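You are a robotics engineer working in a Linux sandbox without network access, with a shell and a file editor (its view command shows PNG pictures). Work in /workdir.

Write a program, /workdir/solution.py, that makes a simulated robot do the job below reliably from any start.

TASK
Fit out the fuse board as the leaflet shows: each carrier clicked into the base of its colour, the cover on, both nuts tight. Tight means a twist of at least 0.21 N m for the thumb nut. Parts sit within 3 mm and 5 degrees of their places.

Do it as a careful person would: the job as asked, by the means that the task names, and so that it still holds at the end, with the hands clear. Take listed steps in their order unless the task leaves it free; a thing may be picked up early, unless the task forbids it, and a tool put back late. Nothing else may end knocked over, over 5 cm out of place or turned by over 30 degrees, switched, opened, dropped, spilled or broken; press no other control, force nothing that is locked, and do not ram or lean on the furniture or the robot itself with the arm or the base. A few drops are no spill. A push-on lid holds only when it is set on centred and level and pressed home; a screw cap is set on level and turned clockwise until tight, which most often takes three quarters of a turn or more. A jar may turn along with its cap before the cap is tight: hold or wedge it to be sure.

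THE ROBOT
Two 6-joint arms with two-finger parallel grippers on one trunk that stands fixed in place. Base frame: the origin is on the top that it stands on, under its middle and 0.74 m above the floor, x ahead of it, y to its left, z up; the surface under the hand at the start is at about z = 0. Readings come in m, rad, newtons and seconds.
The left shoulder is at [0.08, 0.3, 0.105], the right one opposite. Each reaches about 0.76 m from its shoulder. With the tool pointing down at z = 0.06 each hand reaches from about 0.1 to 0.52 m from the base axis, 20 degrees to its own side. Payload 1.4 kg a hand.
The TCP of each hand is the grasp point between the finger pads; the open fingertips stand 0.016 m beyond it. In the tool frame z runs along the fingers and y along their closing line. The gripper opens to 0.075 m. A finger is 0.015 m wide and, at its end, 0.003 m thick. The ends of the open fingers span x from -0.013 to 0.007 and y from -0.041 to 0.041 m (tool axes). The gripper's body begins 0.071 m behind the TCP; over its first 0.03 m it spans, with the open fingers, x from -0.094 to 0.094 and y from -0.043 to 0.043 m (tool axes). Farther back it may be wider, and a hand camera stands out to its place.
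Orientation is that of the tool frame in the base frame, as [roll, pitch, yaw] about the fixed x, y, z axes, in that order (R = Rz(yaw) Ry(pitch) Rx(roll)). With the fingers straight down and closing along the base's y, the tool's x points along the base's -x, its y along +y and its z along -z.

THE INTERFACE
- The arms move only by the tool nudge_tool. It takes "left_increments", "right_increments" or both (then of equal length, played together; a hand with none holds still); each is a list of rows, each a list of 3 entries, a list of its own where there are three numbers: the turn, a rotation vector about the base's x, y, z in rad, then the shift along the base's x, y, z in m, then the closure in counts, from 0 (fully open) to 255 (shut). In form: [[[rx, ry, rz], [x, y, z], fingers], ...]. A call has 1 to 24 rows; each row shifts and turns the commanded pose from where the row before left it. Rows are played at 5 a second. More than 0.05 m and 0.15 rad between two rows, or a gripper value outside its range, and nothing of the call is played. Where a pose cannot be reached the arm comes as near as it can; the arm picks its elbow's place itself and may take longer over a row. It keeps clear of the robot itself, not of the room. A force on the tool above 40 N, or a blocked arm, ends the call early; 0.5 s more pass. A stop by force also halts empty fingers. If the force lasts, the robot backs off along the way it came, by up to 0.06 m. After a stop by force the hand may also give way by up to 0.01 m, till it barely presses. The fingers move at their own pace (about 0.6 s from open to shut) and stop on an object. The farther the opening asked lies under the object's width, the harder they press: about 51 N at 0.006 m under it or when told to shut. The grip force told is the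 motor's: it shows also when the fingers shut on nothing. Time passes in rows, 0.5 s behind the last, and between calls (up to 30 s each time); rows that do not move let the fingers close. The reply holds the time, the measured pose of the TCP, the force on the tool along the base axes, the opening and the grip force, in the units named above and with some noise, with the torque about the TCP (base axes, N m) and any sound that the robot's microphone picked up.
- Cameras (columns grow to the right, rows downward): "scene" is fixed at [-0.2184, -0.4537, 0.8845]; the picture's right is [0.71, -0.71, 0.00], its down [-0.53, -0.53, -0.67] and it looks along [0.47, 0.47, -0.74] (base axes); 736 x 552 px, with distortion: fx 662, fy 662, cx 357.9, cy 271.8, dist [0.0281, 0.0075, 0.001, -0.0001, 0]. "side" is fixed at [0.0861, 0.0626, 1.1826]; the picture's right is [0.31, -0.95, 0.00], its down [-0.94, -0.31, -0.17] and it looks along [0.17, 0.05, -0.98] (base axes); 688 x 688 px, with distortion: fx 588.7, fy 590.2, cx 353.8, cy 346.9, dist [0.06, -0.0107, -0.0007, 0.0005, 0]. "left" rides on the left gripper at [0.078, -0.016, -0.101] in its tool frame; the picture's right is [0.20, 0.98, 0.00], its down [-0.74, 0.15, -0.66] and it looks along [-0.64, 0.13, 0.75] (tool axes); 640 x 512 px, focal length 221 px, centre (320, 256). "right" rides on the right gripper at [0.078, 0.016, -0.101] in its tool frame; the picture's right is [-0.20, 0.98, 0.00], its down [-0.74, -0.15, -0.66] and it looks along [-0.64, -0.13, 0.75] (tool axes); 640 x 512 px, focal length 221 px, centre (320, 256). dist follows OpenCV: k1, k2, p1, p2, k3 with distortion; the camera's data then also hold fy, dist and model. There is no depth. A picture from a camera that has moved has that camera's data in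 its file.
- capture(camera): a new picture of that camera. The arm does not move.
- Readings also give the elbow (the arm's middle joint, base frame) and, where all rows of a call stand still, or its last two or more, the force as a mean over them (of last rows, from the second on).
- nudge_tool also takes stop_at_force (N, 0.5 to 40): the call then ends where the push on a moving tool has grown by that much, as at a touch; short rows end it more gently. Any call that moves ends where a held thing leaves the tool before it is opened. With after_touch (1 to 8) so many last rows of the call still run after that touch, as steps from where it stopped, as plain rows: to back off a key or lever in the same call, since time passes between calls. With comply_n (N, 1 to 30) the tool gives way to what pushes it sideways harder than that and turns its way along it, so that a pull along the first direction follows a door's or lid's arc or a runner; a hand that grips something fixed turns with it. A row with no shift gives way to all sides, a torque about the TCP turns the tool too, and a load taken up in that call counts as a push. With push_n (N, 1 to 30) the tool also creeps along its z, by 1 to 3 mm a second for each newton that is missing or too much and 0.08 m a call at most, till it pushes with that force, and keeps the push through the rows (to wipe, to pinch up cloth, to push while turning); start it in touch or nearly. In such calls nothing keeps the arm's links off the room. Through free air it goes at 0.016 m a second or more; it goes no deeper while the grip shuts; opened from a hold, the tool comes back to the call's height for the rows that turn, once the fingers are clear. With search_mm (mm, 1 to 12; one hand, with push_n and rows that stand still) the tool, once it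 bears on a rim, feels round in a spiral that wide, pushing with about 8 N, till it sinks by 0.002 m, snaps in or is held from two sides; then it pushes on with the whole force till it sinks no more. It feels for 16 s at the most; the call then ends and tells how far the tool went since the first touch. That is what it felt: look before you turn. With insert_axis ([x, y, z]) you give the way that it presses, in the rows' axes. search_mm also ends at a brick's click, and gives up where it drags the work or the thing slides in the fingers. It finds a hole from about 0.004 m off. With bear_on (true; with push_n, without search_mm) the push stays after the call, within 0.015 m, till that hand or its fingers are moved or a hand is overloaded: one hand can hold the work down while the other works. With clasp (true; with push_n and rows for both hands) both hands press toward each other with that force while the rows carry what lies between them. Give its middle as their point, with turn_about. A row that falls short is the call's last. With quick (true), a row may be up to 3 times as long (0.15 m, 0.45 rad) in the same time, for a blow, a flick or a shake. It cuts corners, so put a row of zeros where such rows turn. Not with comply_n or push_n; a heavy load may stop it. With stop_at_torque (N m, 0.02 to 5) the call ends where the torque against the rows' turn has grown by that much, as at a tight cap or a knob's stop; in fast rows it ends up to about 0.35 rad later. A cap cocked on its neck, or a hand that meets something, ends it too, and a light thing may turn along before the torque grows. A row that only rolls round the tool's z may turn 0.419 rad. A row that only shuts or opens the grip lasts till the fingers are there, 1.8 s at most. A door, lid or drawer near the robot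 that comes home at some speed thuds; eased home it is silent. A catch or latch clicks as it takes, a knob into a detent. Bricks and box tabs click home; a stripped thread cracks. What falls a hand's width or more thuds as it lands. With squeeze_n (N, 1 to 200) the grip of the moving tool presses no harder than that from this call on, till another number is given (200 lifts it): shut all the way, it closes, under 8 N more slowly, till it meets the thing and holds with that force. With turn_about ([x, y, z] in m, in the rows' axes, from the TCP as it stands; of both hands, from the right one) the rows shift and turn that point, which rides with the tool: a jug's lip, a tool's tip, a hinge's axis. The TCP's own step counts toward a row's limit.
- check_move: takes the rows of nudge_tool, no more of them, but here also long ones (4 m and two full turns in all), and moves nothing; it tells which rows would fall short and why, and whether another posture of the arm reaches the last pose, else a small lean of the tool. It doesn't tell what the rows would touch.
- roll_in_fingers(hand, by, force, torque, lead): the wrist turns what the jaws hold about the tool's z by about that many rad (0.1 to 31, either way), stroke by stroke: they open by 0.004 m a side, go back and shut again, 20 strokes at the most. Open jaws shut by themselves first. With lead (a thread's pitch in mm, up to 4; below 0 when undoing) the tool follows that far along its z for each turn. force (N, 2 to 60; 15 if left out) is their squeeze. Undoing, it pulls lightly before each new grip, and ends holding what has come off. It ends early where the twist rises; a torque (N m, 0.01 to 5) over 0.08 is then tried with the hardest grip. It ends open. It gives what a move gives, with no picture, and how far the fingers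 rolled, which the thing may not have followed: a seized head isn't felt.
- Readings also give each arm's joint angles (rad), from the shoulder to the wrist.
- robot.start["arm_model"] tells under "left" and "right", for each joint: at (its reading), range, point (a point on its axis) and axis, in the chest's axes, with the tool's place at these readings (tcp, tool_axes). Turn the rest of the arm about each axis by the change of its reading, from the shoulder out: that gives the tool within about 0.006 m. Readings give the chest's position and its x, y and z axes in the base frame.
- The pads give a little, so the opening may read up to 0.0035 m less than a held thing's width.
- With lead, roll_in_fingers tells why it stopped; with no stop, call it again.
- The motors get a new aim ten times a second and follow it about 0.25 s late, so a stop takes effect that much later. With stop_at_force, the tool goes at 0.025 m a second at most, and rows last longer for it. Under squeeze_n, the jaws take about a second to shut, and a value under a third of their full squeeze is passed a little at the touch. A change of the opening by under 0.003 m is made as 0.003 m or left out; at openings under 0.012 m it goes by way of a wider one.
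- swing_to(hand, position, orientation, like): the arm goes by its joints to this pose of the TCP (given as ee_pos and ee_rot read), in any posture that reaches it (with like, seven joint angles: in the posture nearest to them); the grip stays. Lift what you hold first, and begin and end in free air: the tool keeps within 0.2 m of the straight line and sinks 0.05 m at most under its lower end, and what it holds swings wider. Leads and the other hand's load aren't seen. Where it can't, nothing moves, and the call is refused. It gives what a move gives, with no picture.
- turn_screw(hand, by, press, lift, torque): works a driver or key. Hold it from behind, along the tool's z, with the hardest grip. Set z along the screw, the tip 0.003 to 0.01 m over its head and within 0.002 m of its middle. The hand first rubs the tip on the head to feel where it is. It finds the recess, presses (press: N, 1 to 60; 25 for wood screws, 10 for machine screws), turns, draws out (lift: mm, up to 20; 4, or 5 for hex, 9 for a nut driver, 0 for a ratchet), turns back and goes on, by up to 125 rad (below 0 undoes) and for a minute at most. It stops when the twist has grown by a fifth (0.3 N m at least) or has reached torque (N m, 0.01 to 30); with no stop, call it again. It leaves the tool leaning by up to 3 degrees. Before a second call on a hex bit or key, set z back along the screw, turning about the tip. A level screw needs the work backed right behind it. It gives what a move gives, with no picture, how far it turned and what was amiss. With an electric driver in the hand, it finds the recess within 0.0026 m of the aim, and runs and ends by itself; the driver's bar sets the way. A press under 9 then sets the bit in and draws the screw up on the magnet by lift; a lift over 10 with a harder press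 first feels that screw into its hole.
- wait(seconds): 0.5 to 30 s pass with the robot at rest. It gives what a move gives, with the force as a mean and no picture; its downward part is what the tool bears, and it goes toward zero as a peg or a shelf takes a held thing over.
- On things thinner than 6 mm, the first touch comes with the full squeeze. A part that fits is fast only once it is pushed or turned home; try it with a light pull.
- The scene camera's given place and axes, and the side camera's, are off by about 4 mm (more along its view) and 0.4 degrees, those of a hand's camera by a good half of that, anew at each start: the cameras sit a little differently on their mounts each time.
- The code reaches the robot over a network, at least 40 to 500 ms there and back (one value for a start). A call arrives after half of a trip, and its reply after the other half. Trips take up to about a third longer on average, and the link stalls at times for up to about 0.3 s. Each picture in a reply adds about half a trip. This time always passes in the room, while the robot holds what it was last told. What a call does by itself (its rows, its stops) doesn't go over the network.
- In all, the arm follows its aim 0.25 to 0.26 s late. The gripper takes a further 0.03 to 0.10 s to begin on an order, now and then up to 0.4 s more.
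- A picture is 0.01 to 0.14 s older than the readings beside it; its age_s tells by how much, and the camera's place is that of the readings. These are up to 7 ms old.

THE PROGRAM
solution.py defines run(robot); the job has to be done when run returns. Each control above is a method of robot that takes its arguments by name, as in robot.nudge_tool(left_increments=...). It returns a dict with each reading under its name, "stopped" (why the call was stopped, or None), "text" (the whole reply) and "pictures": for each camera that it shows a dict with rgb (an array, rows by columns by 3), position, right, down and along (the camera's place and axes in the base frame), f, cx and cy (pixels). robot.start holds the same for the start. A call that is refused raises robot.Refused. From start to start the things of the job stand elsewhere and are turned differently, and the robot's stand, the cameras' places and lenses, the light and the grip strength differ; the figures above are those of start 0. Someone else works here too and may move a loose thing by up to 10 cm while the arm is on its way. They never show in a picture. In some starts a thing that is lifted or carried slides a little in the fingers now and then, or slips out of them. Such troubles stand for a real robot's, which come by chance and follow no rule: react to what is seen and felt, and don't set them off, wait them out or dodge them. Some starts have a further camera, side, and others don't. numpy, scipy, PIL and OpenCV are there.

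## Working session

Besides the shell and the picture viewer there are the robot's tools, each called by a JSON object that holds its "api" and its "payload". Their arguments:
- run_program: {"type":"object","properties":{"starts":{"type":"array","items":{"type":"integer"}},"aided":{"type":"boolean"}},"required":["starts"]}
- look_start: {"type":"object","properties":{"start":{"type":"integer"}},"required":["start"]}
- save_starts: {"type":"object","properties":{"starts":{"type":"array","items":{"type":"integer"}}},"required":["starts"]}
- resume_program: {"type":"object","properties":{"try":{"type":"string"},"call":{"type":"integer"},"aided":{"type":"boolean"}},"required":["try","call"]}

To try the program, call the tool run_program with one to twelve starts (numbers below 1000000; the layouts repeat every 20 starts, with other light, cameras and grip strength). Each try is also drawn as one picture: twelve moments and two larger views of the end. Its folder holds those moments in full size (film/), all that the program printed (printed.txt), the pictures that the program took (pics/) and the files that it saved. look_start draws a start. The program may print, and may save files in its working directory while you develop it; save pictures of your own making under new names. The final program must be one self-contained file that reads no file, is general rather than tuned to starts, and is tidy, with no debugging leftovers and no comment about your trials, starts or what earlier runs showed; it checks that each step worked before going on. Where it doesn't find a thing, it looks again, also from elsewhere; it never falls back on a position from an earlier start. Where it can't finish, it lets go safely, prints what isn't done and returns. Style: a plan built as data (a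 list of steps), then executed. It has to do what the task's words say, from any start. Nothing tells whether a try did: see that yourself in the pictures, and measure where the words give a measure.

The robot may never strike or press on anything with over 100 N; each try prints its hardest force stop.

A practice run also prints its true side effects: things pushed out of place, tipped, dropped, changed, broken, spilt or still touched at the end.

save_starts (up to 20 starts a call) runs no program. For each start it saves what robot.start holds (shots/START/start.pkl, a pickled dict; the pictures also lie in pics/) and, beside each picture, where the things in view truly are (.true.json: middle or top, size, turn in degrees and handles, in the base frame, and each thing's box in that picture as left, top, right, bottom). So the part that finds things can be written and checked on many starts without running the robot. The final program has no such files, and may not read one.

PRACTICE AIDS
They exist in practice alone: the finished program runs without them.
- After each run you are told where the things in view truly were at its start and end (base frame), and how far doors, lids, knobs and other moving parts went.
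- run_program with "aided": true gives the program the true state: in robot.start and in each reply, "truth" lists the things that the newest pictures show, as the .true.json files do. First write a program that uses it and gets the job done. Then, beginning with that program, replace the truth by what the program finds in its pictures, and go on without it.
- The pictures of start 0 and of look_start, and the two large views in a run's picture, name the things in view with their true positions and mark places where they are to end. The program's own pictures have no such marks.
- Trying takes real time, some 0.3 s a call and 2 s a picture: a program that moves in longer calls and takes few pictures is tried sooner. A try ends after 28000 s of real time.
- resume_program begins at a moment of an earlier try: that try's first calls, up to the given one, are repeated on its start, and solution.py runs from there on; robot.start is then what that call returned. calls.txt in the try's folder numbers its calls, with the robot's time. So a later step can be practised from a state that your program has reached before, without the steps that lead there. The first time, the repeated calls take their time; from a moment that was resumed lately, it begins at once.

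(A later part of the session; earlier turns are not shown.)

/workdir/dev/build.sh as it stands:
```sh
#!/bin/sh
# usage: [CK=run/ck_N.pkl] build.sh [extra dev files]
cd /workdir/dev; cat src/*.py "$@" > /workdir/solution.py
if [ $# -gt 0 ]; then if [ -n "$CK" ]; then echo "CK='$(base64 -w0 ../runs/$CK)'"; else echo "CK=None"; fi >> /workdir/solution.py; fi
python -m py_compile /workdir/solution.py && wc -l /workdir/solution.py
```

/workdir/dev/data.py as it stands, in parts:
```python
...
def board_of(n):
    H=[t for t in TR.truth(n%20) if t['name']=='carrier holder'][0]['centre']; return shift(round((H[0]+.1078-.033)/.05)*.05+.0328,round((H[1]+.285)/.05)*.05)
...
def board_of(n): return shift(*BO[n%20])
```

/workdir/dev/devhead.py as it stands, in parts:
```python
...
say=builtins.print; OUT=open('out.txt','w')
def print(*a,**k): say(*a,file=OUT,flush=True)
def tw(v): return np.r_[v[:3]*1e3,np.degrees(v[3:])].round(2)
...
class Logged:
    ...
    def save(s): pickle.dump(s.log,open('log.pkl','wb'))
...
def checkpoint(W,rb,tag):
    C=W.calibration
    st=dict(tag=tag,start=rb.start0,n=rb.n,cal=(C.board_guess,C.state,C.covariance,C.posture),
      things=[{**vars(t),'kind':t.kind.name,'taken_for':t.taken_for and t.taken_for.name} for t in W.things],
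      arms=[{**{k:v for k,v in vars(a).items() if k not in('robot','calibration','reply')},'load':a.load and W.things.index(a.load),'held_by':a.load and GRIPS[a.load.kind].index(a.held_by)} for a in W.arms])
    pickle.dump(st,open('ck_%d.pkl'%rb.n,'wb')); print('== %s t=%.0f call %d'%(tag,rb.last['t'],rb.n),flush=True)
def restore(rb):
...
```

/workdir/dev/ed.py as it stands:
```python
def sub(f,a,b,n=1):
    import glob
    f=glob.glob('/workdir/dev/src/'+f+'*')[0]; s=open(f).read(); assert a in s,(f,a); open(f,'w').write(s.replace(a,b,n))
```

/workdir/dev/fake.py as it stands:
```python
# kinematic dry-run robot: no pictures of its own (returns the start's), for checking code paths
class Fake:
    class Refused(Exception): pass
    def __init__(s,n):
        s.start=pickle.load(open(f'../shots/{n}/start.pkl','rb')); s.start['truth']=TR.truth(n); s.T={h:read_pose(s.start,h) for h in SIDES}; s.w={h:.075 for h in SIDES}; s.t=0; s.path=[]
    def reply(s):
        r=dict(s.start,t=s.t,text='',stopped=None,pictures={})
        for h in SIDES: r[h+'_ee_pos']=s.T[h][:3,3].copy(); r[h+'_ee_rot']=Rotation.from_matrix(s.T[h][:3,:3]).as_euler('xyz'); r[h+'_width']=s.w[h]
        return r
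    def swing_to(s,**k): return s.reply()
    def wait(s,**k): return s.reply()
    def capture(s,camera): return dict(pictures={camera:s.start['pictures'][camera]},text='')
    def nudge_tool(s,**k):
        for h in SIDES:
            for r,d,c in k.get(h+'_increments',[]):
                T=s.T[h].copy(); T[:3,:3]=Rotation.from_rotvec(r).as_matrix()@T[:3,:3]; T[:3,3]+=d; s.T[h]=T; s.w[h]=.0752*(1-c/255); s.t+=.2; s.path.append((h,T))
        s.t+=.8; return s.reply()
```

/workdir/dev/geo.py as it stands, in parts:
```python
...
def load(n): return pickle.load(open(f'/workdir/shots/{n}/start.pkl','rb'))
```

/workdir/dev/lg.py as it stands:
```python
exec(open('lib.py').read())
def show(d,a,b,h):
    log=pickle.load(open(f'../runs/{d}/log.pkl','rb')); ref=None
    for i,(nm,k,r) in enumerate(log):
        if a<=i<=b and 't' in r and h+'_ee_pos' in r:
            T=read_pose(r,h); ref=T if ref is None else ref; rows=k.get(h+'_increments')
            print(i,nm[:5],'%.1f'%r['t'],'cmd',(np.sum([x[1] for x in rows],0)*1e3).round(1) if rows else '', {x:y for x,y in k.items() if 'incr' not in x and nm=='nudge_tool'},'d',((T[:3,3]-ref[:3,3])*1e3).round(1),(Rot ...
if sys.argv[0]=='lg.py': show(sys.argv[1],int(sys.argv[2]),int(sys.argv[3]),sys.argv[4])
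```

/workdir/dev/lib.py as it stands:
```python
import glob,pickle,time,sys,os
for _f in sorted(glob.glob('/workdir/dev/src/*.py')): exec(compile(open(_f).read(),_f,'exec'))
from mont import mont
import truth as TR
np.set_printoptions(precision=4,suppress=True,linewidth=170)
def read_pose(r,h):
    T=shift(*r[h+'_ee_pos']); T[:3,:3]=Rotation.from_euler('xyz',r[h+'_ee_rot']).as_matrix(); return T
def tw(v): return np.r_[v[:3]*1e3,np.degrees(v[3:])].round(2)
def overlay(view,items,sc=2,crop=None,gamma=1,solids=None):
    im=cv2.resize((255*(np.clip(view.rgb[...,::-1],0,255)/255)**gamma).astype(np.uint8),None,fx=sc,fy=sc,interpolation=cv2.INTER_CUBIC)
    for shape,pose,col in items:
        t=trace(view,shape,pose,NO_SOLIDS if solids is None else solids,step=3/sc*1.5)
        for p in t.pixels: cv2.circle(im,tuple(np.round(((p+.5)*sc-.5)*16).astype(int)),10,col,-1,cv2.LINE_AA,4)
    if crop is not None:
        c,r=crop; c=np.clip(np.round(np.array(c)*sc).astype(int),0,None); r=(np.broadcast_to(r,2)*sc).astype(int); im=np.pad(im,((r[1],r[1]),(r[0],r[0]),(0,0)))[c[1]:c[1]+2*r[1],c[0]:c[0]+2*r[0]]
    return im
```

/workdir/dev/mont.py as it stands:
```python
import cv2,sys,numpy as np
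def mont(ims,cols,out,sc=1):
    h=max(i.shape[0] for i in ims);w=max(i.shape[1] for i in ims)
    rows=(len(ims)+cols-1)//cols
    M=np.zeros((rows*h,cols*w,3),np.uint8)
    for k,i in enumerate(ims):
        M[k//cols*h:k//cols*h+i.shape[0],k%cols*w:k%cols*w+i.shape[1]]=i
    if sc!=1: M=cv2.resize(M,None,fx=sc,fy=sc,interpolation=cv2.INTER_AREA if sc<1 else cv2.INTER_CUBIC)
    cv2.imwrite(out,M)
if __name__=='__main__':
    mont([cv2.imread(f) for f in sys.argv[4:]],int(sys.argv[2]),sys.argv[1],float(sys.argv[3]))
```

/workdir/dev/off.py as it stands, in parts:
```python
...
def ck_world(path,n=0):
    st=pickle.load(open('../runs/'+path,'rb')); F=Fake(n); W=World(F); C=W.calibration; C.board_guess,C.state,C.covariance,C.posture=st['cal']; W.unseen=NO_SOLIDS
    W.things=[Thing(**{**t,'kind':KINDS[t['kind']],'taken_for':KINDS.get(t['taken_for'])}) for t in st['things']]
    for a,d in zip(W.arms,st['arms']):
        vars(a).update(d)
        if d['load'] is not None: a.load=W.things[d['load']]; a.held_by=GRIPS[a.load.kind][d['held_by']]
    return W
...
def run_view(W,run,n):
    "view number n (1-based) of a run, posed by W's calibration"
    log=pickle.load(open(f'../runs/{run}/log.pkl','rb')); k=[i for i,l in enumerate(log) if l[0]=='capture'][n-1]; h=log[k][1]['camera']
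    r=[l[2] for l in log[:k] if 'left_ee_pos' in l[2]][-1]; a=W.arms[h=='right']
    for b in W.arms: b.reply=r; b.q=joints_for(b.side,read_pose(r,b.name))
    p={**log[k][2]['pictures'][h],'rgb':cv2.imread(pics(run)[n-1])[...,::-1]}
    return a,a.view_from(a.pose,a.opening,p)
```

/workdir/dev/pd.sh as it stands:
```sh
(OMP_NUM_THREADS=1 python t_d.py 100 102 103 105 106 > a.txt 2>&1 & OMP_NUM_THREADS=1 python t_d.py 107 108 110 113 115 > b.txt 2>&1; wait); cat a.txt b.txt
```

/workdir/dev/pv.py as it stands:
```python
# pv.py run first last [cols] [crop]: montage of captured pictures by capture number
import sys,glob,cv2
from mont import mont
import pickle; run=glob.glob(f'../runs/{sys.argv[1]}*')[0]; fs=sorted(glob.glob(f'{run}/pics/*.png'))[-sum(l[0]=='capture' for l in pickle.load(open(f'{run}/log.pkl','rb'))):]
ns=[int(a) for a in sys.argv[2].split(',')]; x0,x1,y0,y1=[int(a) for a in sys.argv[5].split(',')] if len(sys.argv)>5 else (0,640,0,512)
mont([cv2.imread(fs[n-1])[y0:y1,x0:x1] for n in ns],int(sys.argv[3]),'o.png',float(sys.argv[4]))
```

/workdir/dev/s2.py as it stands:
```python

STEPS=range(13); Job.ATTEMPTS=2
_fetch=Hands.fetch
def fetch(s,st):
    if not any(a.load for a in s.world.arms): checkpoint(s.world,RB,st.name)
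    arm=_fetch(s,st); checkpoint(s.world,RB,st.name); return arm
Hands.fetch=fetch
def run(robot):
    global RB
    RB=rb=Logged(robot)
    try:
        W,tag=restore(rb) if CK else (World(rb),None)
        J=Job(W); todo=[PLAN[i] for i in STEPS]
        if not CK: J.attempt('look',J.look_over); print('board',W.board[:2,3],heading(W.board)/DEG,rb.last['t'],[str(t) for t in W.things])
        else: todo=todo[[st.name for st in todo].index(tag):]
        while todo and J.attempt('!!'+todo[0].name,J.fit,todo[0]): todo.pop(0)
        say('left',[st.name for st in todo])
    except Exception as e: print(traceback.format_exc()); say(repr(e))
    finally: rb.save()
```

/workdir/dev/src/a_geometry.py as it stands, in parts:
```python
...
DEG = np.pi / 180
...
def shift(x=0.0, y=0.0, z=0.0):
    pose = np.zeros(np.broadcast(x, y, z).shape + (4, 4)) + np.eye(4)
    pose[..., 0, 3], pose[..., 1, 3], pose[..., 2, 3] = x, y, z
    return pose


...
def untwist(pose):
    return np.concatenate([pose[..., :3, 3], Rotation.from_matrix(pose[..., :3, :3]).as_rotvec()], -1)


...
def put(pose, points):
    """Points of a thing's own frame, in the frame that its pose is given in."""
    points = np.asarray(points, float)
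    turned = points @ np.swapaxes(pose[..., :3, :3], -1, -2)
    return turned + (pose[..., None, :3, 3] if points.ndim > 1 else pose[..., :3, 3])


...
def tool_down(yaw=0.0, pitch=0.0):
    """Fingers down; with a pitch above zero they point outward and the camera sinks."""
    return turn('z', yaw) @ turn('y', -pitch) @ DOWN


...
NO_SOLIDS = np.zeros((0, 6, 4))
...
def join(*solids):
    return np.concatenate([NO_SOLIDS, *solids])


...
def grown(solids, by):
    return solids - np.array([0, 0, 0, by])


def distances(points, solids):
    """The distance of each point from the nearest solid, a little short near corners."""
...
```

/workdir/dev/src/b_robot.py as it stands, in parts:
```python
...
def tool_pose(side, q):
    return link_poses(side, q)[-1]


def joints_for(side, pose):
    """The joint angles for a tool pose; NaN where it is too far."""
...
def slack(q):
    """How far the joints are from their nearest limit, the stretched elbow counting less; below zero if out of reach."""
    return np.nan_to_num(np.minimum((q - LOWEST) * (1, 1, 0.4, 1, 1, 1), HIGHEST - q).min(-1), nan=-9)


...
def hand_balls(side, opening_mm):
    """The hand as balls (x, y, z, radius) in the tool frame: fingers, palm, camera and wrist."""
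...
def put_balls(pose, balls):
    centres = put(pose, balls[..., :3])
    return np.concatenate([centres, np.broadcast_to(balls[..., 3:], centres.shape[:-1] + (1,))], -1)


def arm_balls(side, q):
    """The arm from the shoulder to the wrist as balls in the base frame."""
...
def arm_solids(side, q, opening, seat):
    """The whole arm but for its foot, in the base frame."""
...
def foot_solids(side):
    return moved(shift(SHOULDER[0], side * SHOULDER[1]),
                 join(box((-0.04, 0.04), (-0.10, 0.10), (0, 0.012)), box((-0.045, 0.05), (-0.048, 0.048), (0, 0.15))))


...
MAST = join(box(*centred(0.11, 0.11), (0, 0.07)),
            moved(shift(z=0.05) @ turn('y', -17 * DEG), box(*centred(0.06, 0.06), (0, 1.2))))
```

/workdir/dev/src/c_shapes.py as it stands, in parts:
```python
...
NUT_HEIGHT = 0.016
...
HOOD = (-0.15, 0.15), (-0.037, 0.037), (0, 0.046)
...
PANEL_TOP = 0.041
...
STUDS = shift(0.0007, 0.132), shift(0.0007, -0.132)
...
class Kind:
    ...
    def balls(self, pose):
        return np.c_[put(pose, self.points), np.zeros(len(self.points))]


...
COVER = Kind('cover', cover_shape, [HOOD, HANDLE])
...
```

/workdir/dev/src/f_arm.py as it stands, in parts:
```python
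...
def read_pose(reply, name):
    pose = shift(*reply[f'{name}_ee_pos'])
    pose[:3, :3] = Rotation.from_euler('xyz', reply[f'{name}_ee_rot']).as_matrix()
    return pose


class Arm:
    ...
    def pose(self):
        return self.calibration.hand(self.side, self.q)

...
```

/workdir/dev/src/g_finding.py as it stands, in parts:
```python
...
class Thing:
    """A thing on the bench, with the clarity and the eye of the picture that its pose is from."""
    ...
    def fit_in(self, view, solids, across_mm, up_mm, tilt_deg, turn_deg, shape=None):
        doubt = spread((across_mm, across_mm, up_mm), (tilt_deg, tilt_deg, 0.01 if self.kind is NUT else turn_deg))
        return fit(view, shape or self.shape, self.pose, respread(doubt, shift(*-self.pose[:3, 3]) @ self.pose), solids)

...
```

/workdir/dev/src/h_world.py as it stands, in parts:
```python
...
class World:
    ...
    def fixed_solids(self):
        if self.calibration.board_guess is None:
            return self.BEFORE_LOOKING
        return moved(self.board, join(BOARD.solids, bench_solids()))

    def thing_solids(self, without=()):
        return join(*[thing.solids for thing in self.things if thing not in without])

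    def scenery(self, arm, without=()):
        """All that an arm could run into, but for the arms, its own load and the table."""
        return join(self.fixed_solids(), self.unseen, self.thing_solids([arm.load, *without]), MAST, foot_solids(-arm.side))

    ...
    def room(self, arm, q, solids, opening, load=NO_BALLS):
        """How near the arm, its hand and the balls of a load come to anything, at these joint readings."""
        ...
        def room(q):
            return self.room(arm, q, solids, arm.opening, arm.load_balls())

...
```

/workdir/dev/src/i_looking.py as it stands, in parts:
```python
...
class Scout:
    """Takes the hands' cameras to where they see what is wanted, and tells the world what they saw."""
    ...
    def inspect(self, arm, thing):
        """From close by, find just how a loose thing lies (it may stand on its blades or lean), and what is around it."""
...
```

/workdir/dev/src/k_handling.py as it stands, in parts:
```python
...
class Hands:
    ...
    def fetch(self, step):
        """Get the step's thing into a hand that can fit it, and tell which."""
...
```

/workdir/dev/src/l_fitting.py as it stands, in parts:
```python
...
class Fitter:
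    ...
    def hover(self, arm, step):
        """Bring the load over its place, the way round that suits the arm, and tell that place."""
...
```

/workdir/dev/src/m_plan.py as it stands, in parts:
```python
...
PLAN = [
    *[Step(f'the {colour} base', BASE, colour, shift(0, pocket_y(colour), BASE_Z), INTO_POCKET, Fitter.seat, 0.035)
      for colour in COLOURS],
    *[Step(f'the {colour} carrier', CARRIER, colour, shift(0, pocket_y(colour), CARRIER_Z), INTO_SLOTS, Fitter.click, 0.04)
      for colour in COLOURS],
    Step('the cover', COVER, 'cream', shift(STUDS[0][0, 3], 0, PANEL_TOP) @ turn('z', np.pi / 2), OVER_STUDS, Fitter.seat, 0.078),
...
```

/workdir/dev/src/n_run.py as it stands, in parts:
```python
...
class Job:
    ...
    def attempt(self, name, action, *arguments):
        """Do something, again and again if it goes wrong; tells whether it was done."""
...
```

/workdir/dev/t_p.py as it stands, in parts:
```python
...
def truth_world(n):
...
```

```bash
cd /workdir/dev && cat > t_c2.py <<'E'
exec(open('off.py').read())
_fit=fit
def fit(v,s,p,*a,**k):
    f=_fit(v,s,p,*a,**k); print('  %.2f %.2f %d'%(f.support,f.colour,f.count),tw(untwist(f.pose))); return f
for ck,ns,kind,col in (('022_start0/ck_605.pkl',(36,37),COVER,'cream'),):
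  for n in ns:
    W=ck_world(ck); t=[t for t in W.things if t.kind is kind and t.colour==col][0]; W.notice=lambda *a:0
    a,v=run_view(W,'022_start0',n); a.picture=lambda:v
    try: Scout(W).inspect(a,t); print(tw(untwist(t.pose)),t.pose[2,:3],t.fit_in(v,NO_SOLIDS,1,1,1,1).support)
    except Trouble as e: print(e)
E
python t_c2.py; sh pd.sh
```

```text
  0.00 0.00 0 [489.19  56.31   0.     0.     0.     0.74]
  0.84 0.90 858 [345.05 517.95  -0.72   1.78  -1.93 165.07]
  0.78 0.90 863 [345.52 516.31   0.64   1.25  -1.67 164.7 ]
  0.84 0.90 858 [345.05 517.96  -0.73   1.78  -1.93 165.06]
  0.84 0.90 858 [345.05 517.95  -0.72   1.78  -1.93 165.07]
  0.78 0.90 863 [345.52 516.31   0.63   1.24  -1.67 164.7 ]
  0.84 0.90 858 [345.05 517.95  -0.72   1.78  -1.93 165.07]
  0.83 0.89 858 [345.95 517.62  -1.     0.47  -1.69 164.11]
[345.35 516.21   0.34   1.3   -1.63 164.7 ] [ 0.0181 -0.0174  0.9997] 0.8295682780197184
  0.00 0.00 0 [489.19  56.31   0.     0.     0.     0.74]
  0.71 0.71 786 [346.99 513.56  -2.8    0.83   7.32 163.01]
  0.62 0.68 784 [345.37 511.11   0.86   1.26  -0.76 163.24]
  0.80 0.68 799 [346.51 516.98  -0.79   0.89  -1.62 164.35]
  0.71 0.72 785 [347.   513.52  -2.82   0.8    7.4  162.98]
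the cover is not where it was
50s 100 err mm [3.4 8.3] deg [0.8 2.1] 
48s 102 err mm [ 2.6 15.1] deg [0.6 3.4] 
50s 103 err mm [2.8 8.3] deg [0.8 2.2] KIND blue base at [ 0.348 -0.279] lead 10
54s 105 err mm [2.8 8.5] deg [1.2 4.4] weak white base 2
45s 106 err mm [3.5 9.4] deg [0.6 2.1] weak white carrier 4
57s 107 err mm [2.2 5.9] deg [0.7 3.3] MISS fuse carrier [ 0.45  -0.289]
50s 108 err mm [ 3.1 15.5] deg [0.9 1.7] 
41s 110 err mm [ 2.  13.6] deg [ 0.9 59.4] TOP green carrier at [ 0.338 -0.388] lead 33; MISS thumb nut [ 0.641 -0.227]
43s 113 err mm [ 2.2 14.4] deg [ 0.9 13.7] TOP white carrier at [ 0.444 -0.311] lead 10
43s 115 err mm [2.1 8.7] deg [0.7 3.5] 
```

```bash
cd /workdir/dev && python - <<'E'
from ed import sub
sub('g_',"COVER: (0.62, 120, 0.78)","COVER: (0.66, 200, 0.55)")
E
CK=022_start0/ck_605.pkl ./build.sh devhead.py spy.py s2.py
```

```text
2209 /workdir/solution.py
```

{"api": "resume_program", "payload": {"try": "022_start0", "call": 605, "aided": true}}

```text
start 0: the program ran to its end; ended at 941 s after 31 calls; force stops 0; side effects: none; picture: runs/023_start0/film.png
truly, at the start (base frame, m): fuse base middle [0.328, 0.2, 0.012], turned -174.0 degrees; fuse base middle [0.317, 0.031, 0.012], turned 106.0 degrees; fuse base middle [0.258, 0.14, 0.012], turned 115.0 degrees; fuse base middle [0.465, 0.286, 0.012], turned 13.0 degrees; fuse base middle [0.227, 0.194, 0.012], turned 94.0 degrees; fuse base middle [0.263, 0.279, 0.012], turned 80.0 degrees; fuse cover middle [0.346, 0.507, 0.032], turned 164.0 degrees; fuse carrier middle [0.189, -0.115, 0.011], turned 2.0 degrees; fuse carrier middle [0.313, -0.052, 0.011], turned -38.0 degrees; fuse carrier middle [0.225, -0.043, 0.011], turned 3.0 degrees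; fuse carrier middle [0.184, 0.104, 0.011], turned 55.0 degrees; fuse carrier middle [0.354, -0.403, 0.011], turned 87.0 degrees; fuse carrier middle [0.139, -0.042, 0.011], turned -41.0 degrees; thumb nut middle [0.191, -0.318, 0.008], turned 20.0 degrees; thumb nut middle [0.121, -0.183, 0.008], turned 101.0 degrees; carrier holder middle [0.375, -0.235, 0.01], turned -90.0 degrees
truly, at the end (base frame, m): fuse base middle [0.483, 0.147, 0.044], turned -90.0 degrees; fuse base middle [0.483, 0.109, 0.044], turned 90.0 degrees; fuse base middle [0.483, 0.07, 0.044], turned 90.0 degrees; fuse base middle [0.483, 0.031, 0.044], turned 90.0 degrees; fuse base middle [0.483, -0.008, 0.044], turned 90.0 degrees; fuse base middle [0.483, -0.047, 0.044], turned 90.0 degrees; fuse cover middle [0.483, 0.051, 0.075], turned 90.0 degrees; fuse carrier middle [0.483, 0.148, 0.062], turned -90.0 degrees; fuse carrier middle [0.483, 0.109, 0.062], turned -90.0 degrees; fuse carrier middle [0.483, 0.07, 0.062], turned -91.0 degrees; fuse carrier middle [0.483, 0.031, 0.062], turned 90.0 degrees; fuse carrier middle [0.483, -0.008, 0.062], turned -90.0 degrees; fuse carrier middle [0.483, -0.047, 0.062], turned 90.0 degrees; thumb nut middle [0.191, -0.318, 0.008], turned 20.0 degrees; thumb nut middle [0.121, -0.183, 0.008], turned 101.0 degrees; leaflet middle [0.668, 0.072, 0.133], turned -91.0 degrees
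left []
```

```bash
cd /workdir/dev && cut -c1-200 ../runs/023_start0/out.txt; sh pd.sh
```

```text
== the cover t=888 call 605
  pick cover [ 0.347  0.517 -0.003] ls36:0.80
  loca 613#2 bf0 s0.78 c0.81 n877 [0.3462 0.5158 0.0004] cover [0.346, 0.507, 0.032] y164.0 t0
  meas 621#3 bf0 84/70/49 hold [-0.32 -0.05  0.15  0.25  0.33  0.17] w59.6 rel [-140.9  457.5   24.1] cover [0.343, 0.504, 0.054] y163.0 t2
== the cover t=914 call 621
  meas 625#4 bf0 73/52/54 hold [-0.33 -0.24  0.25  0.17  0.46  0.13] w59.6 rel [ -3.8  -1.  115.7] cover [0.479, 0.048, 0.147] y90.0 t2
  meas 628#5 bf1 75/69/51 hold [-0.28 -0.08  0.17  0.24  0.33  0.15] w59.6 rel [-2.9 -3.2 66.4] rrier [0.483, 0.07, 0.062] y-91.0 t0
  offs 2.2 2.4 0.5
  loca 636#6 bf0 s0.76 c0.79 n663 [0.4896 0.0566 0.042 ]  base [0.483, 0.07, 0.044] y90.0 t0
  offs 0.4 1.0 0.8
40s 100 err mm [3.4 8.3] deg [0.8 2.1] 
42s 102 err mm [ 2.6 15.1] deg [0.6 3.4] 
45s 103 err mm [2.8 8.3] deg [0.8 2.2] KIND blue base at [ 0.348 -0.279] lead 10
47s 105 err mm [2.8 8.5] deg [1.3 4.4] weak white base 2
42s 106 err mm [3.5 9.4] deg [0.6 2.1] weak white carrier 4
44s 107 err mm [2.2 5.9] deg [0.9 3.3] MISS fuse carrier [ 0.45  -0.289]
44s 108 err mm [ 3.1 15.5] deg [0.9 1.7] 
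39s 110 err mm [ 2.  13.6] deg [ 0.9 59.4] TOP green carrier at [ 0.338 -0.388] lead 33; MISS thumb nut [ 0.641 -0.227]
39s 113 err mm [ 2.2 14.4] deg [ 0.9 13.7] TOP white carrier at [ 0.444 -0.311] lead 10
32s 115 err mm [2.1 8.7] deg [0.7 3.5] 
```

```bash
cd /workdir/dev && python pv.py 023 3,4,5,6 2 1; python lg.py 023_start0 20 45 left
```

```text
21 nudge 929.7 cmd [ -1.2   6.4 -43.4] {} d [0. 0. 0.] [0. 0. 0.] F [ 7. -5.  1.] w59.6 
22 nudge 930.5 cmd [0.7 1.4 0.7] {} d [-0.5 -0.8 -0.7] [0. 0. 0.] F [ 1. -1. -1.] w59.6 
24 nudge 932.9 cmd [ 2.9  5.  -1.5] {} d [ 1.9  2.  -0.8] [-0.1 -0.3  0.2] F [ 3. -2. -0.] w59.6 
25 nudge 933.7 cmd [0.2 0.5 0.8] {} d [ 2.2  2.6 -0.8] [-0.1 -0.5  0.3] F [ 3. -2. -0.] w59.6 
26 nudge 934.5 cmd [0.2 0.3 0.1] {} d [ 2.2  2.6 -0.8] [-0.1 -0.5  0.3] F [ 3. -3. -0.] w59.6 
27 nudge 936.9 cmd [ -8.6   3.6 -42.1] {} d [  1.5   4.5 -23.7] [-0.  -0.6  0.6] F [ 3. -4.  5.] w59.6 
28 nudge 937.7 cmd [ 5.  -7.1 14.9] {} d [  0.9   2.8 -23. ] [-0.1 -0.6  0.5] F [ 0.  0. -2.] w59.6 
29 nudge 939.0 cmd [0. 0. 0.] {'squeeze_n': 200} d [  1.1   3.2 -23.1] [-0.1 -0.6  0.5] F [ 1. -0. -1.] w63.7 
30 nudge 940.5 cmd [ 0.6  0.5 28.1] {} d [ 3.3  2.5 14.5] [-0.6 -1.4  0.6] F [-2.  1. -2.] w63.7 
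```

View /workdir/dev/o.png

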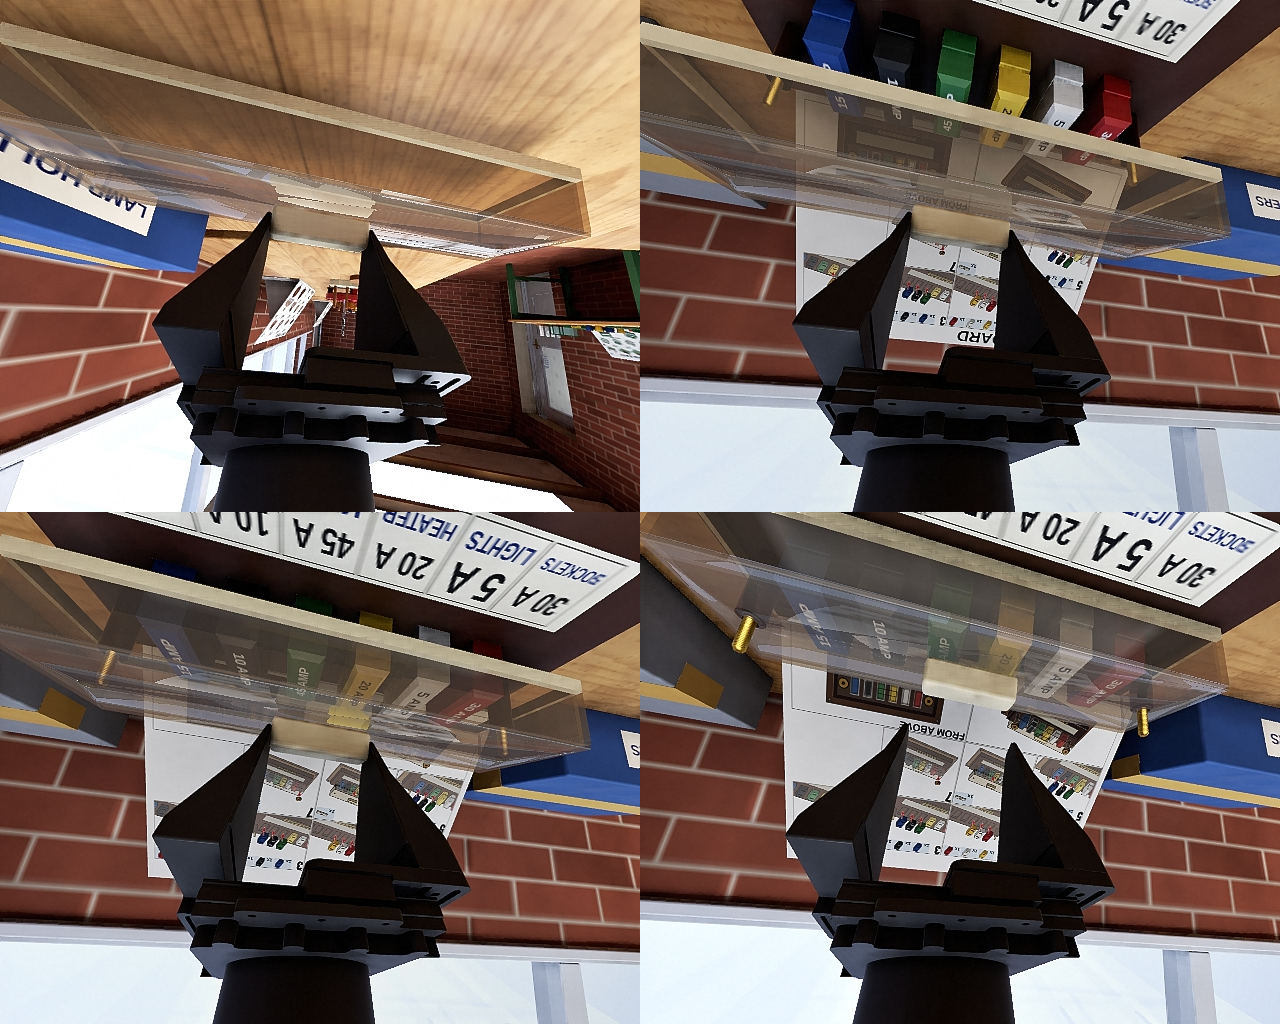

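```bash
cd /workdir/dev && cat > t_n.py <<'E'
exec(open('t_p.py').read())
seen=set()
for n in range(20):
    B=board_of(n); key=tuple(B[:2,3].round(2))
    if key in seen: continue
    seen.add(key); W=truth_world(n); W.things=[Thing(COVER,'cream',B@PLAN[12].place)]; out=[]
    for stud in STUDS:
        c=put(B@stud,(0,0,.097))
        for a in W.arms:
            az=np.arctan2(c[1]-a.side*.3,c[0]-.06); s=''
            for p in (0,6,12,18,24,30,36,42):
                yaws=np.arange(-120,121,5)*DEG; T=shift(*c)@tool_down(az+yaws,p*DEG)@shift(z=-.012)
                q=joints_for(a.side,T); q2=joints_for(a.side,shift(z=.025)@T); ok=(slack(q)>.06)&(slack(q2)>.03)
                ok&=W.room(a,np.nan_to_num(q),W.scenery(a),.04)>.0005
                s+='%4d'%(5*ok.sum())
            out.append(a.name[0]+s)
    print(key,' | '.join(out))
E
python t_n.py
```

```text
(np.float64(0.48), np.float64(0.05)) l   0   0   0   0   0   0   0   0 | r   0   0   0   0   0   0   0   0 | l   0   0   0   0   0   0   0   0 | r   0   0   0   0   0   0   0   0
(np.float64(0.48), np.float64(0.1)) l   0   0 135  30   0   0   0   0 | r   0   0   0   0   0   0   0   0 | l   0   0   0   0   0   0   0   0 | r   0   0   0   0   0   0   0   0
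(np.float64(0.43), np.float64(-0.05)) l   0   0  55   0   0   0   0   0 | r   0   0   0   0   0   0   0   0 | l   0   0   0   0   0   0   0   0 | r 100 225 185 175 175 155 125 105
(np.float64(0.48), np.float64(-0.1)) l   0   0   0   0   0   0   0   0 | r   0   0   0   0   0   0   0   0 | l   0   0   0   0   0   0   0   0 | r   0   0 135  30   0   0   0   0
(np.float64(0.43), np.float64(0.05)) l 100 225 185 175 175 155 125 105 | r   0   0   0   0   0   0   0   0 | l   0   0   0   0   0   0   0   0 | r   0   0  55   0   0   0   0   0
(np.float64(0.43), np.float64(0.0)) l  50 125 165 165 115  75  45  35 | r   0   0   0   0   0   0   0   0 | l   0   0   0   0   0   0   0   0 | r  50 125 165 165 115  75  45  35
(np.float64(0.53), np.float64(-0.05)) l   0   0   0   0   0   0   0   0 | r   0   0   0   0   0   0   0   0 | l   0   0   0   0   0   0   0   0 | r   0   0   0   0   0   0   0   0
(np.float64(0.53), np.float64(0.1)) l   0   0   0   0   0   0   0   0 | r   0   0   0   0   0   0   0   0 | l   0   0   0   0   0   0   0   0 | r   0   0   0   0   0   0   0   0
(np.float64(0.53), np.float64(0.05)) l   0   0   0   0   0   0   0   0 | r   0   0   0   0   0   0   0   0 | l   0   0   0   0   0   0   0   0 | r   0   0   0   0   0   0   0   0
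(np.float64(0.53), np.float64(0.0)) l   0   0   0   0   0   0   0   0 | r   0   0   0   0   0   0   0   0 | l   0   0   0   0   0   0   0   0 | r   0   0   0   0   0   0   0   0
(np.float64(0.53), np.float64(-0.25)) l   0   0   0   0   0   0   0   0 | r   0   0   0   0   0   0   0   0 | l   0   0   0   0   0   0   0   0 | r   0   0   0   0   0   0   0   0
(np.float64(0.53), np.float64(-0.15)) l   0   0   0   0   0   0   0   0 | r   0   0   0   0   0   0   0   0 | l   0   0   0   0   0   0   0   0 | r   0   0   0   0   0   0   0   0
```

```bash
cd /workdir/dev && sed -i 's/q=joints_for(a.side,T); q2=joints_for(a.side,shift(z=.025)@T)/q=W.calibration.readings_for(a.side,T); q2=W.calibration.readings_for(a.side,shift(z=.025)@T)/; s/(0,6,12,18,24,30,36,42)/(0,6,12,18,24,30,36,42,48)/; s/@shift(z=-.012)/@shift(z=-.013)/; s/print(key,/print("%.2f %5.2f"%key,/' t_n.py && python t_n.py
```

```text
0.48  0.05 l   0   0 105 145 155 155 155 155 155 | r   0   0   0   0   0   0   0   0  25 | l   0   0   0   0   0   0  55  85  95 | r   0   0   0  85 125 135 145 145 145
0.48  0.10 l   0   0 135 155 155 155 155 155 155 | r   0   0   0   0   0   0   0   0   0 | l   0   0   0   0   0  65  95 115 110 | r   0   0   0   0  95 115 125 135 145
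0.43 -0.05 l   0   0 125 145 155 155 155 155 155 | r   0   0   0   0   0  75 105 115 100 | l   0   0   0   0   0   0   0  35  70 | r  90 215 185 175 175 175 165 165 165
0.48 -0.10 l   0   0   0   0  95 115 125 135 145 | r   0   0   0   0   0  65  95 115 110 | l   0   0   0   0   0   0   0   0   0 | r   0   0 135 155 155 155 155 155 155
0.43  0.05 l  90 215 185 175 175 175 165 165 165 | r   0   0   0   0   0   0   0  35  70 | l   0   0   0   0   0  75 105 115 100 | r   0   0 125 145 155 155 155 155 155
0.43  0.00 l  40 105 165 165 165 165 165 165 165 | r   0   0   0   0   0   0  55  85  90 | l   0   0   0   0   0   0  55  85  90 | r  40 105 165 165 165 165 165 165 165
0.53 -0.05 l   0   0   0   0  25  95 115 125 135 | r   0   0   0   0   0   0   0  35  75 | l   0   0   0   0   0   0   0   0   0 | r   0   0   0  55 105 125 135 145 145
0.53  0.10 l   0   0   0  85 115 135 145 145 145 | r   0   0   0   0   0   0   0   0   0 | l   0   0   0   0   0   0  35  75  95 | r   0   0   0   0   0  55  95 105 125
0.53  0.05 l   0   0   0  55 105 125 135 145 145 | r   0   0   0   0   0   0   0   0   0 | l   0   0   0   0   0   0   0  35  75 | r   0   0   0   0  25  95 115 125 135
0.53  0.00 l   0   0   0   0  85 115 125 135 145 | r   0   0   0   0   0   0   0   0  25 | l   0   0   0   0   0   0   0   0  25 | r   0   0   0   0  85 115 125 135 145
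0.53 -0.25 l   0   0   0   0   0   0   0   0  45 | r   0   0   0   0  75 115 125 135 130 | l   0   0   0   0   0   0   0   0   0 | r   0   0   0  75 115 135 145 145 135
0.53 -0.15 l   0   0   0   0   0   0  55  85 105 | r   0   0   0   0   0  25  85 105 110 | l   0   0   0   0   0   0   0   0   0 | r   0   0   0  95 125 135 145 145 145
```

```bash
cd /workdir/dev && python - <<'E'
from ed import sub
sub('c_',"POST_TOP = 0.085","POST_TOP = 0.085")
sub('m_',"NUT_Z = PANEL_TOP + HOOD[2][1] + NUT_HEIGHT / 2","COVER_Z = 0.0425\nNUT_Z = COVER_Z + HOOD[2][1] + NUT_HEIGHT / 2")
sub('m_',"shift(STUDS[0][0, 3], 0, PANEL_TOP)","shift(STUDS[0][0, 3], 0, COVER_Z)")
sub('m_',"((0, 0, -27), (0, 0), (0, 0, 0), 0)","((0, 0, -25), (0, 0), (0, 0, 0), 0)")
sub('m_',"((0, 0, -18), (0, 0), (0, 0, 2), 3)","((0, 0, -17), (0, 0), (0, 0, 2), 3)")
E
cat > s5.py <<'E'

def run(robot):
    global RB
    RB=rb=Logged(robot)
    try:
        W,tag=restore(rb); J=Job(W); F=J.fitter
        if tag=='the cover': J.attempt('!!',J.fit,PLAN[12])
        st=PLAN[13]; checkpoint(W,rb,st.name)
        arm=J.hands.fetch(st); place=F.hover(arm,st); checkpoint(W,rb,'hover'); print(tw(untwist(place)))
    except Exception as e: print(traceback.format_exc()); say(repr(e))
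    finally: rb.save()
E
ls ../runs/023_start0; CK=023_start0/ck_621.pkl ./build.sh devhead.py spy.py s5.py
```

```text
calls.txt
ck_605.pkl
ck_621.pkl
film
film.png
log.pkl
out.txt
pics
printed.txt
solution.py
2202 /workdir/solution.py
```

{"api": "resume_program", "payload": {"try": "023_start0", "call": 621, "aided": true}}

```text
start 0: the program ran to its end; ended at 958 s after 27 calls; force stops 0; side effects: none; picture: runs/024_start0/film.png
truly, at the start (base frame, m): fuse base middle [0.328, 0.2, 0.012], turned -174.0 degrees; fuse base middle [0.317, 0.031, 0.012], turned 106.0 degrees; fuse base middle [0.258, 0.14, 0.012], turned 115.0 degrees; fuse base middle [0.465, 0.286, 0.012], turned 13.0 degrees; fuse base middle [0.227, 0.194, 0.012], turned 94.0 degrees; fuse base middle [0.263, 0.279, 0.012], turned 80.0 degrees; fuse cover middle [0.346, 0.507, 0.032], turned 164.0 degrees; fuse carrier middle [0.189, -0.115, 0.011], turned 2.0 degrees; fuse carrier middle [0.313, -0.052, 0.011], turned -38.0 degrees; fuse carrier middle [0.225, -0.043, 0.011], turned 3.0 degrees; fuse carrier middle [0.184, 0.104, 0.011], turned 55.0 degrees; fuse carrier middle [0.354, -0.403, 0.011], turned 87.0 degrees; fuse carrier middle [0.139, -0.042, 0.011], turned -41.0 degrees; thumb nut middle [0.191, -0.318, 0.008], turned 20.0 degrees; thumb nut middle [0.121, -0.183, 0.008], turned 101.0 degrees; carrier holder middle [0.375, -0.235, 0.01], turned -90.0 degrees
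truly, at the end (base frame, m): fuse base middle [0.483, 0.147, 0.044], turned -90.0 degrees; fuse base middle [0.483, 0.109, 0.044], turned 90.0 degrees; fuse base middle [0.483, 0.07, 0.044], turned 90.0 degrees; fuse base middle [0.483, 0.031, 0.044], turned 90.0 degrees; fuse base middle [0.483, -0.008, 0.044], turned 90.0 degrees; fuse base middle [0.483, -0.047, 0.044], turned 90.0 degrees; fuse cover middle [0.482, 0.051, 0.075], turned 90.0 degrees; fuse carrier middle [0.483, 0.148, 0.062], turned -90.0 degrees; fuse carrier middle [0.483, 0.109, 0.062], turned -90.0 degrees; fuse carrier middle [0.483, 0.07, 0.062], turned -91.0 degrees; fuse carrier middle [0.483, 0.031, 0.062], turned 90.0 degrees; fuse carrier middle [0.483, -0.008, 0.062], turned -90.0 degrees; fuse carrier middle [0.483, -0.047, 0.062], turned 90.0 degrees; thumb nut middle [0.191, -0.318, 0.008], turned 20.0 degrees; thumb nut middle [0.121, -0.183, 0.008], turned 101.0 degrees; carrier holder middle [0.375, -0.235, 0.01], turned -90.0 degrees
Trouble('the left hand was stopped')
```

```bash
cd /workdir/dev && cut -c1-200 ../runs/024_start0/out.txt
```

```text
  meas 625#1 bf1 74/53/51 hold [-0.3  -0.26  0.25  0.17  0.4   0.13] w59.6 rel [ -4.4  -1.3 115.7] cover [0.479, 0.048, 0.148] y90.0 t2
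  meas 628#2 bf1 75/70/53 hold [-0.27 -0.28  0.17  0.19  0.3   0.13] w59.6 rel [-2.8 -3.1 65.4] rrier [0.483, 0.07, 0.062] y-91.0 t0
  offs 1.9 -0.0 0.5
  loca 636#3 bf0 s0.59 c0.73 n620 [0.4899 0.0563 0.0425]  base [0.483, 0.07, 0.044] y90.0 t0
  offs 0.0 0.0 0.0
== the left nut t=938 call 636
  pick nut [ 0.133 -0.184  0.003] ls18:0.60
  loca 643#5 bf1 s0.71 c0.92 n66 [ 0.1251 -0.1763  0.0137] b nut [0.121, -0.183, 0.008] y101.0 t0
   [646 956s] left hand out of reach, approached as far as the arm can: row 4 (row 4: the arm would meet the robot's body; short by 0.005 m and 0.0 rad)
Traceback (most recent call last):
  File "solution.py", line 2199, in run
    arm=J.hands.fetch(st); place=F.hover(arm,st); checkpoint(W,rb,'hover'); print(tw(untwist(place)))
  File "solution.py", line 1779, in fetch
    self.take(step)
    ~~~~~~~~~^^^^^^
  File "solution.py", line 1790, in take
    self.pick_up(thing, pick, lambda: self.scout.find(step.kind, step.colour) is thing)
    ~~~~~~~~~~~~^^^^^^^^^^^^^^^^^^^^^^^^^^^^^^^^^^^^^^^^^^^^^^^^^^^^^^^^^^^^^^^^^^^^^^^
  File "solution.py", line 1845, in pick_up
    self.close_in(arm, thing, grip)
    ~~~~~~~~~~~~~^^^^^^^^^^^^^^^^^^
  File "solution.py", line 1863, in close_in
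    arm.move(goal, pace=0.006, stop_at_force=self.TOUCH)
    ~~~~~~~~^^^^^^^^^^^^^^^^^^^^^^^^^^^^^^^^^^^^^^^^^^^^
  File "solution.py", line 969, in move
    self.run_free(self.straight_to(goal, pace), **options)
    ~~~~~~~~~~~~~^^^^^^^^^^^^^^^^^^^^^^^^^^^^^^^^^^^^^^^^^
  File "solution.py", line 965, in run_free
    raise Trouble(f'the {self.name} hand was stopped')
<run_path>.Trouble: the left hand was stopped
```

```bash
cd /workdir/dev && cat > t_r.py <<'E'
exec(open('off.py').read())
W=ck_world('024_start0/ck_636.pkl'); L,R=W.arms
log=pickle.load(open('../runs/024_start0/log.pkl','rb'))
for nm,k,r in log[-4:]:
    if 'left_ee_pos' not in r: continue
    for a in W.arms: a.reply=r; a.q=joints_for(a.side,read_pose(r,a.name))
    q=L.q; balls=np.r_[put_balls(tool_pose(1,q),hand_balls(1,52)),arm_balls(1,q)]
    print(r['text'][:60].replace('\n',' '),(q/DEG).round(0),r['left_ee_pos'])
    for nm,S in (('mast',MAST),('rfoot',foot_solids(-1)),('rarm',arm_solids(-1,R.q,.02,np.eye(4)))):
        d=distances(balls[:,:3],S)-balls[:,3]; print('   ',nm,d.min().round(3),balls[d.argmin()].round(3),d.argmin()-len(balls))
E
python t_r.py; grep -h "meet the" ../runs/*/out.txt ../runs/*/printed.txt | cut -c1-200 | head -20
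```

```text
t: 954.9 left_ee_pos: [0.1152, -0.176, 0.056] left_ee_rot: [ [-82.  45.  56.  66.  -6. -37.] [0.1152, -0.176, 0.056]
    mast 0.049 [ 0.034 -0.111  0.14   0.021] -16
    rfoot 0.009 [ 0.119 -0.246  0.143  0.   ] -71
    rarm 0.015 [ 0.128 -0.254  0.131  0.   ] -115
t: 956.3 left_ee_pos: [0.115, -0.1775, 0.0488] left_ee_rot:  [-82.  45.  58.  63.  -6. -37.] [0.115, -0.1775, 0.0488]
    mast 0.042 [ 0.033 -0.112  0.133  0.021] -16
    rfoot 0.008 [ 0.118 -0.247  0.137  0.   ] -71
    rarm 0.014 [ 0.127 -0.255  0.124  0.   ] -115
t: 957.1 left_ee_pos: [0.1153, -0.1773, 0.0479] left_ee_rot: [-82.  45.  58.  63.  -6. -37.] [0.1153, -0.1773, 0.0479]
    mast 0.041 [ 0.034 -0.112  0.132  0.021] -16
    rfoot 0.009 [ 0.119 -0.247  0.136  0.   ] -71
    rarm 0.014 [ 0.128 -0.255  0.123  0.   ] -115
t: 958.1 left_ee_pos: [0.1143, -0.176, 0.0522] left_ee_rot:  [-82.  45.  58.  64.  -6. -37.] [0.1143, -0.176, 0.0522]
    mast 0.045 [ 0.032 -0.11   0.136  0.021] -16
    rfoot 0.007 [ 0.117 -0.246  0.14   0.   ] -71
    rarm 0.015 [ 0.126 -0.254  0.128  0.   ] -115
   [646 956s] left hand out of reach, approached as far as the arm can: row 4 (row 4: the arm would meet the robot's body; short by 0.005 m and 0.0 rad)
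```

View /workdir/runs/024_start0/film.png

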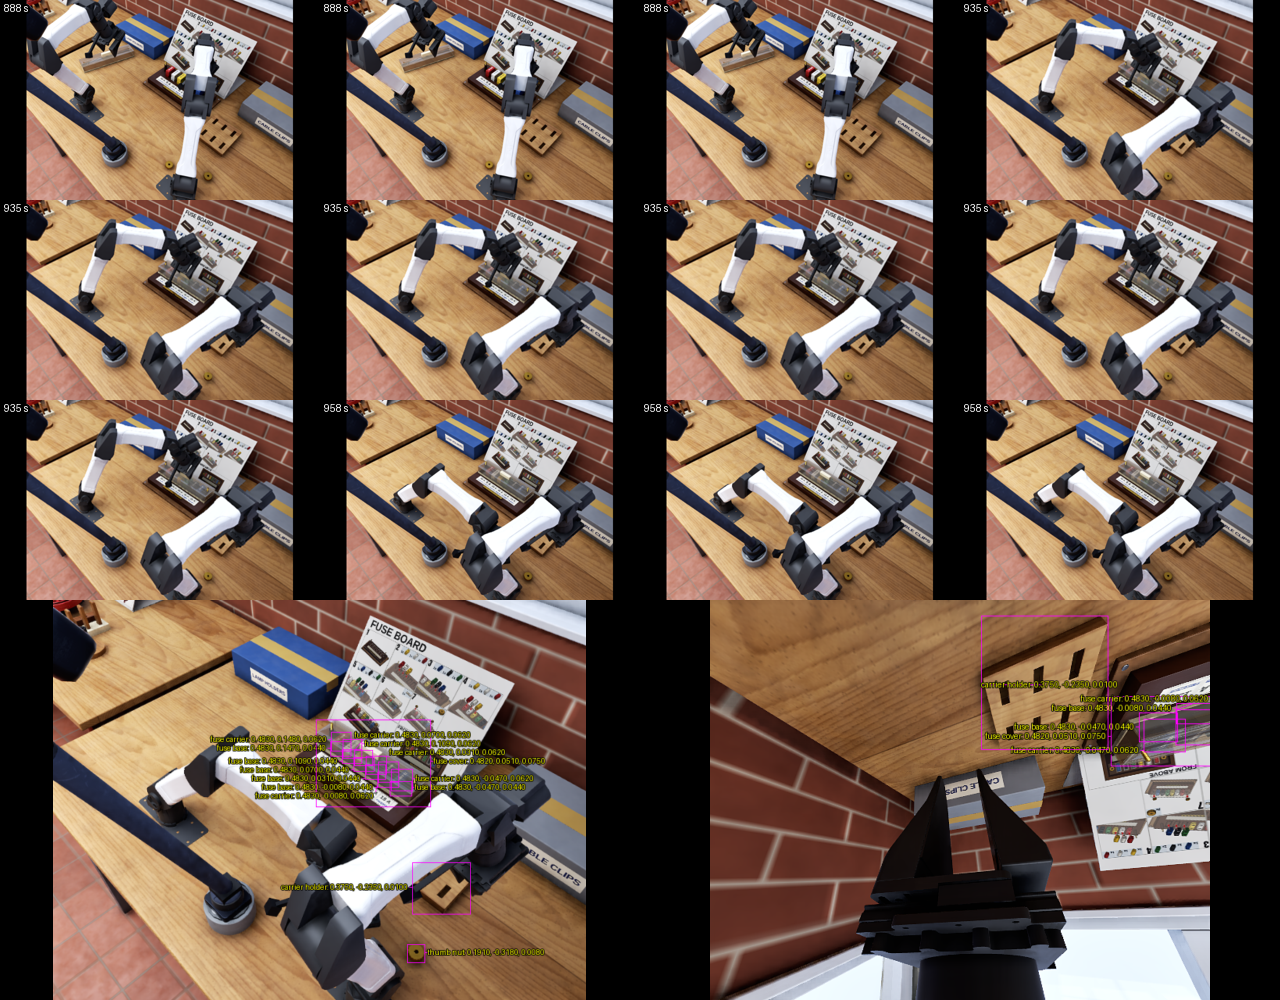

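```bash
cd /workdir/dev && python - <<'E'
from ed import sub
sub('h_',"""        return join(self.fixed_solids(), self.unseen, self.thing_solids([arm.load, *without]), MAST, foot_solids(-arm.side))
""","""        plate, column = foot_solids(-arm.side)
        robot = join([plate], grown(join([column], MAST), self.BODY_ROOM))
        return join(self.fixed_solids(), self.unseen, self.thing_solids([arm.load, *without]), robot)
""")
sub('h_',"    TRAVEL_ROOMS =","    BODY_ROOM = 0.018\n    TRAVEL_ROOMS =")
E
ls ../runs/024_start0; CK=024_start0/ck_636.pkl ./build.sh devhead.py spy.py s5.py
```

```text
calls.txt
ck_636.pkl
film
film.png
log.pkl
out.txt
pics
printed.txt
solution.py
2205 /workdir/solution.py
```

{"api": "resume_program", "payload": {"try": "024_start0", "call": 636, "aided": true}}

```text
start 0: the program ran to its end; ended at 970 s after 18 calls; force stops 0; side effects: fb nut1 is still touched; picture: runs/025_start0/film.png
truly, at the start (base frame, m): fuse base middle [0.328, 0.2, 0.012], turned -174.0 degrees; fuse base middle [0.317, 0.031, 0.012], turned 106.0 degrees; fuse base middle [0.258, 0.14, 0.012], turned 115.0 degrees; fuse base middle [0.465, 0.286, 0.012], turned 13.0 degrees; fuse base middle [0.227, 0.194, 0.012], turned 94.0 degrees; fuse base middle [0.263, 0.279, 0.012], turned 80.0 degrees; fuse cover middle [0.346, 0.507, 0.032], turned 164.0 degrees; fuse carrier middle [0.189, -0.115, 0.011], turned 2.0 degrees; fuse carrier middle [0.313, -0.052, 0.011], turned -38.0 degrees; fuse carrier middle [0.225, -0.043, 0.011], turned 3.0 degrees; fuse carrier middle [0.184, 0.104, 0.011], turned 55.0 degrees; fuse carrier middle [0.354, -0.403, 0.011], turned 87.0 degrees; fuse carrier middle [0.139, -0.042, 0.011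], turned -41.0 degrees; thumb nut middle [0.191, -0.318, 0.008], turned 20.0 degrees; thumb nut middle [0.121, -0.183, 0.008], turned 101.0 degrees; carrier holder middle [0.375, -0.235, 0.01], turned -90.0 degrees
truly, at the end (base frame, m): fuse base middle [0.483, 0.147, 0.044], turned -90.0 degrees; fuse base middle [0.483, 0.109, 0.044], turned 90.0 degrees; fuse base middle [0.483, 0.07, 0.044], turned 90.0 degrees; fuse base middle [0.483, 0.031, 0.044], turned 90.0 degrees; fuse base middle [0.483, -0.008, 0.044], turned 90.0 degrees; fuse base middle [0.483, -0.047, 0.044], turned 90.0 degrees; fuse cover middle [0.482, 0.051, 0.075], turned 90.0 degrees; fuse carrier middle [0.483, 0.148, 0.062], turned -90.0 degrees; fuse carrier middle [0.483, 0.109, 0.062], turned -90.0 degrees; fuse carrier middle [0.483, 0.07, 0.062], turned -91.0 degrees; fuse carrier middle [0.483, 0.031, 0.062], turned 90.0 degrees; fuse carrier middle [0.483, -0.008, 0.062], turned -90.0 degrees; fuse carrier middle [0.483, -0.047, 0.062], turned 90.0 degrees; thumb nut middle [0.191, -0.318, 0.008], turned 20.0 degrees; thumb nut middle [0.458, 0.189, 0.145], turned 177.0 degrees; carrier holder middle [0.375, -0.235, 0.01], turned -90.0 degrees
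```

```bash
cd /workdir/dev && cut -c1-200 ../runs/025_start0/out.txt
```

```text
== the left nut t=938 call 636
  pick nut [ 0.133 -0.184  0.003] ls30:0.55
  loca 643#2 bf0 s0.80 c0.91 n61 [ 0.1271 -0.1803  0.0104] b nut [0.121, -0.183, 0.008] y101.0 t0
  meas 651#3 bf0 59/62/70 hold [-14.24   2.87  24.77   0.11  -4.87  -0.09] w29.0 rel [-369.4 -260.2   24.8] b nut [0.121, -0.183, 0.032] y101.0 t1
  meas 654#4 bf1 68/72/73 hold [-14.44   1.76  25.03   0.09  -4.15  -0.63] w29.0 rel [ -1.1 127.  129.9] b nut [0.458, 0.189, 0.145] y177.0 t7
== hover t=970 call 654
[  0.7 132.   96.5   0.    0.   75. ]
```

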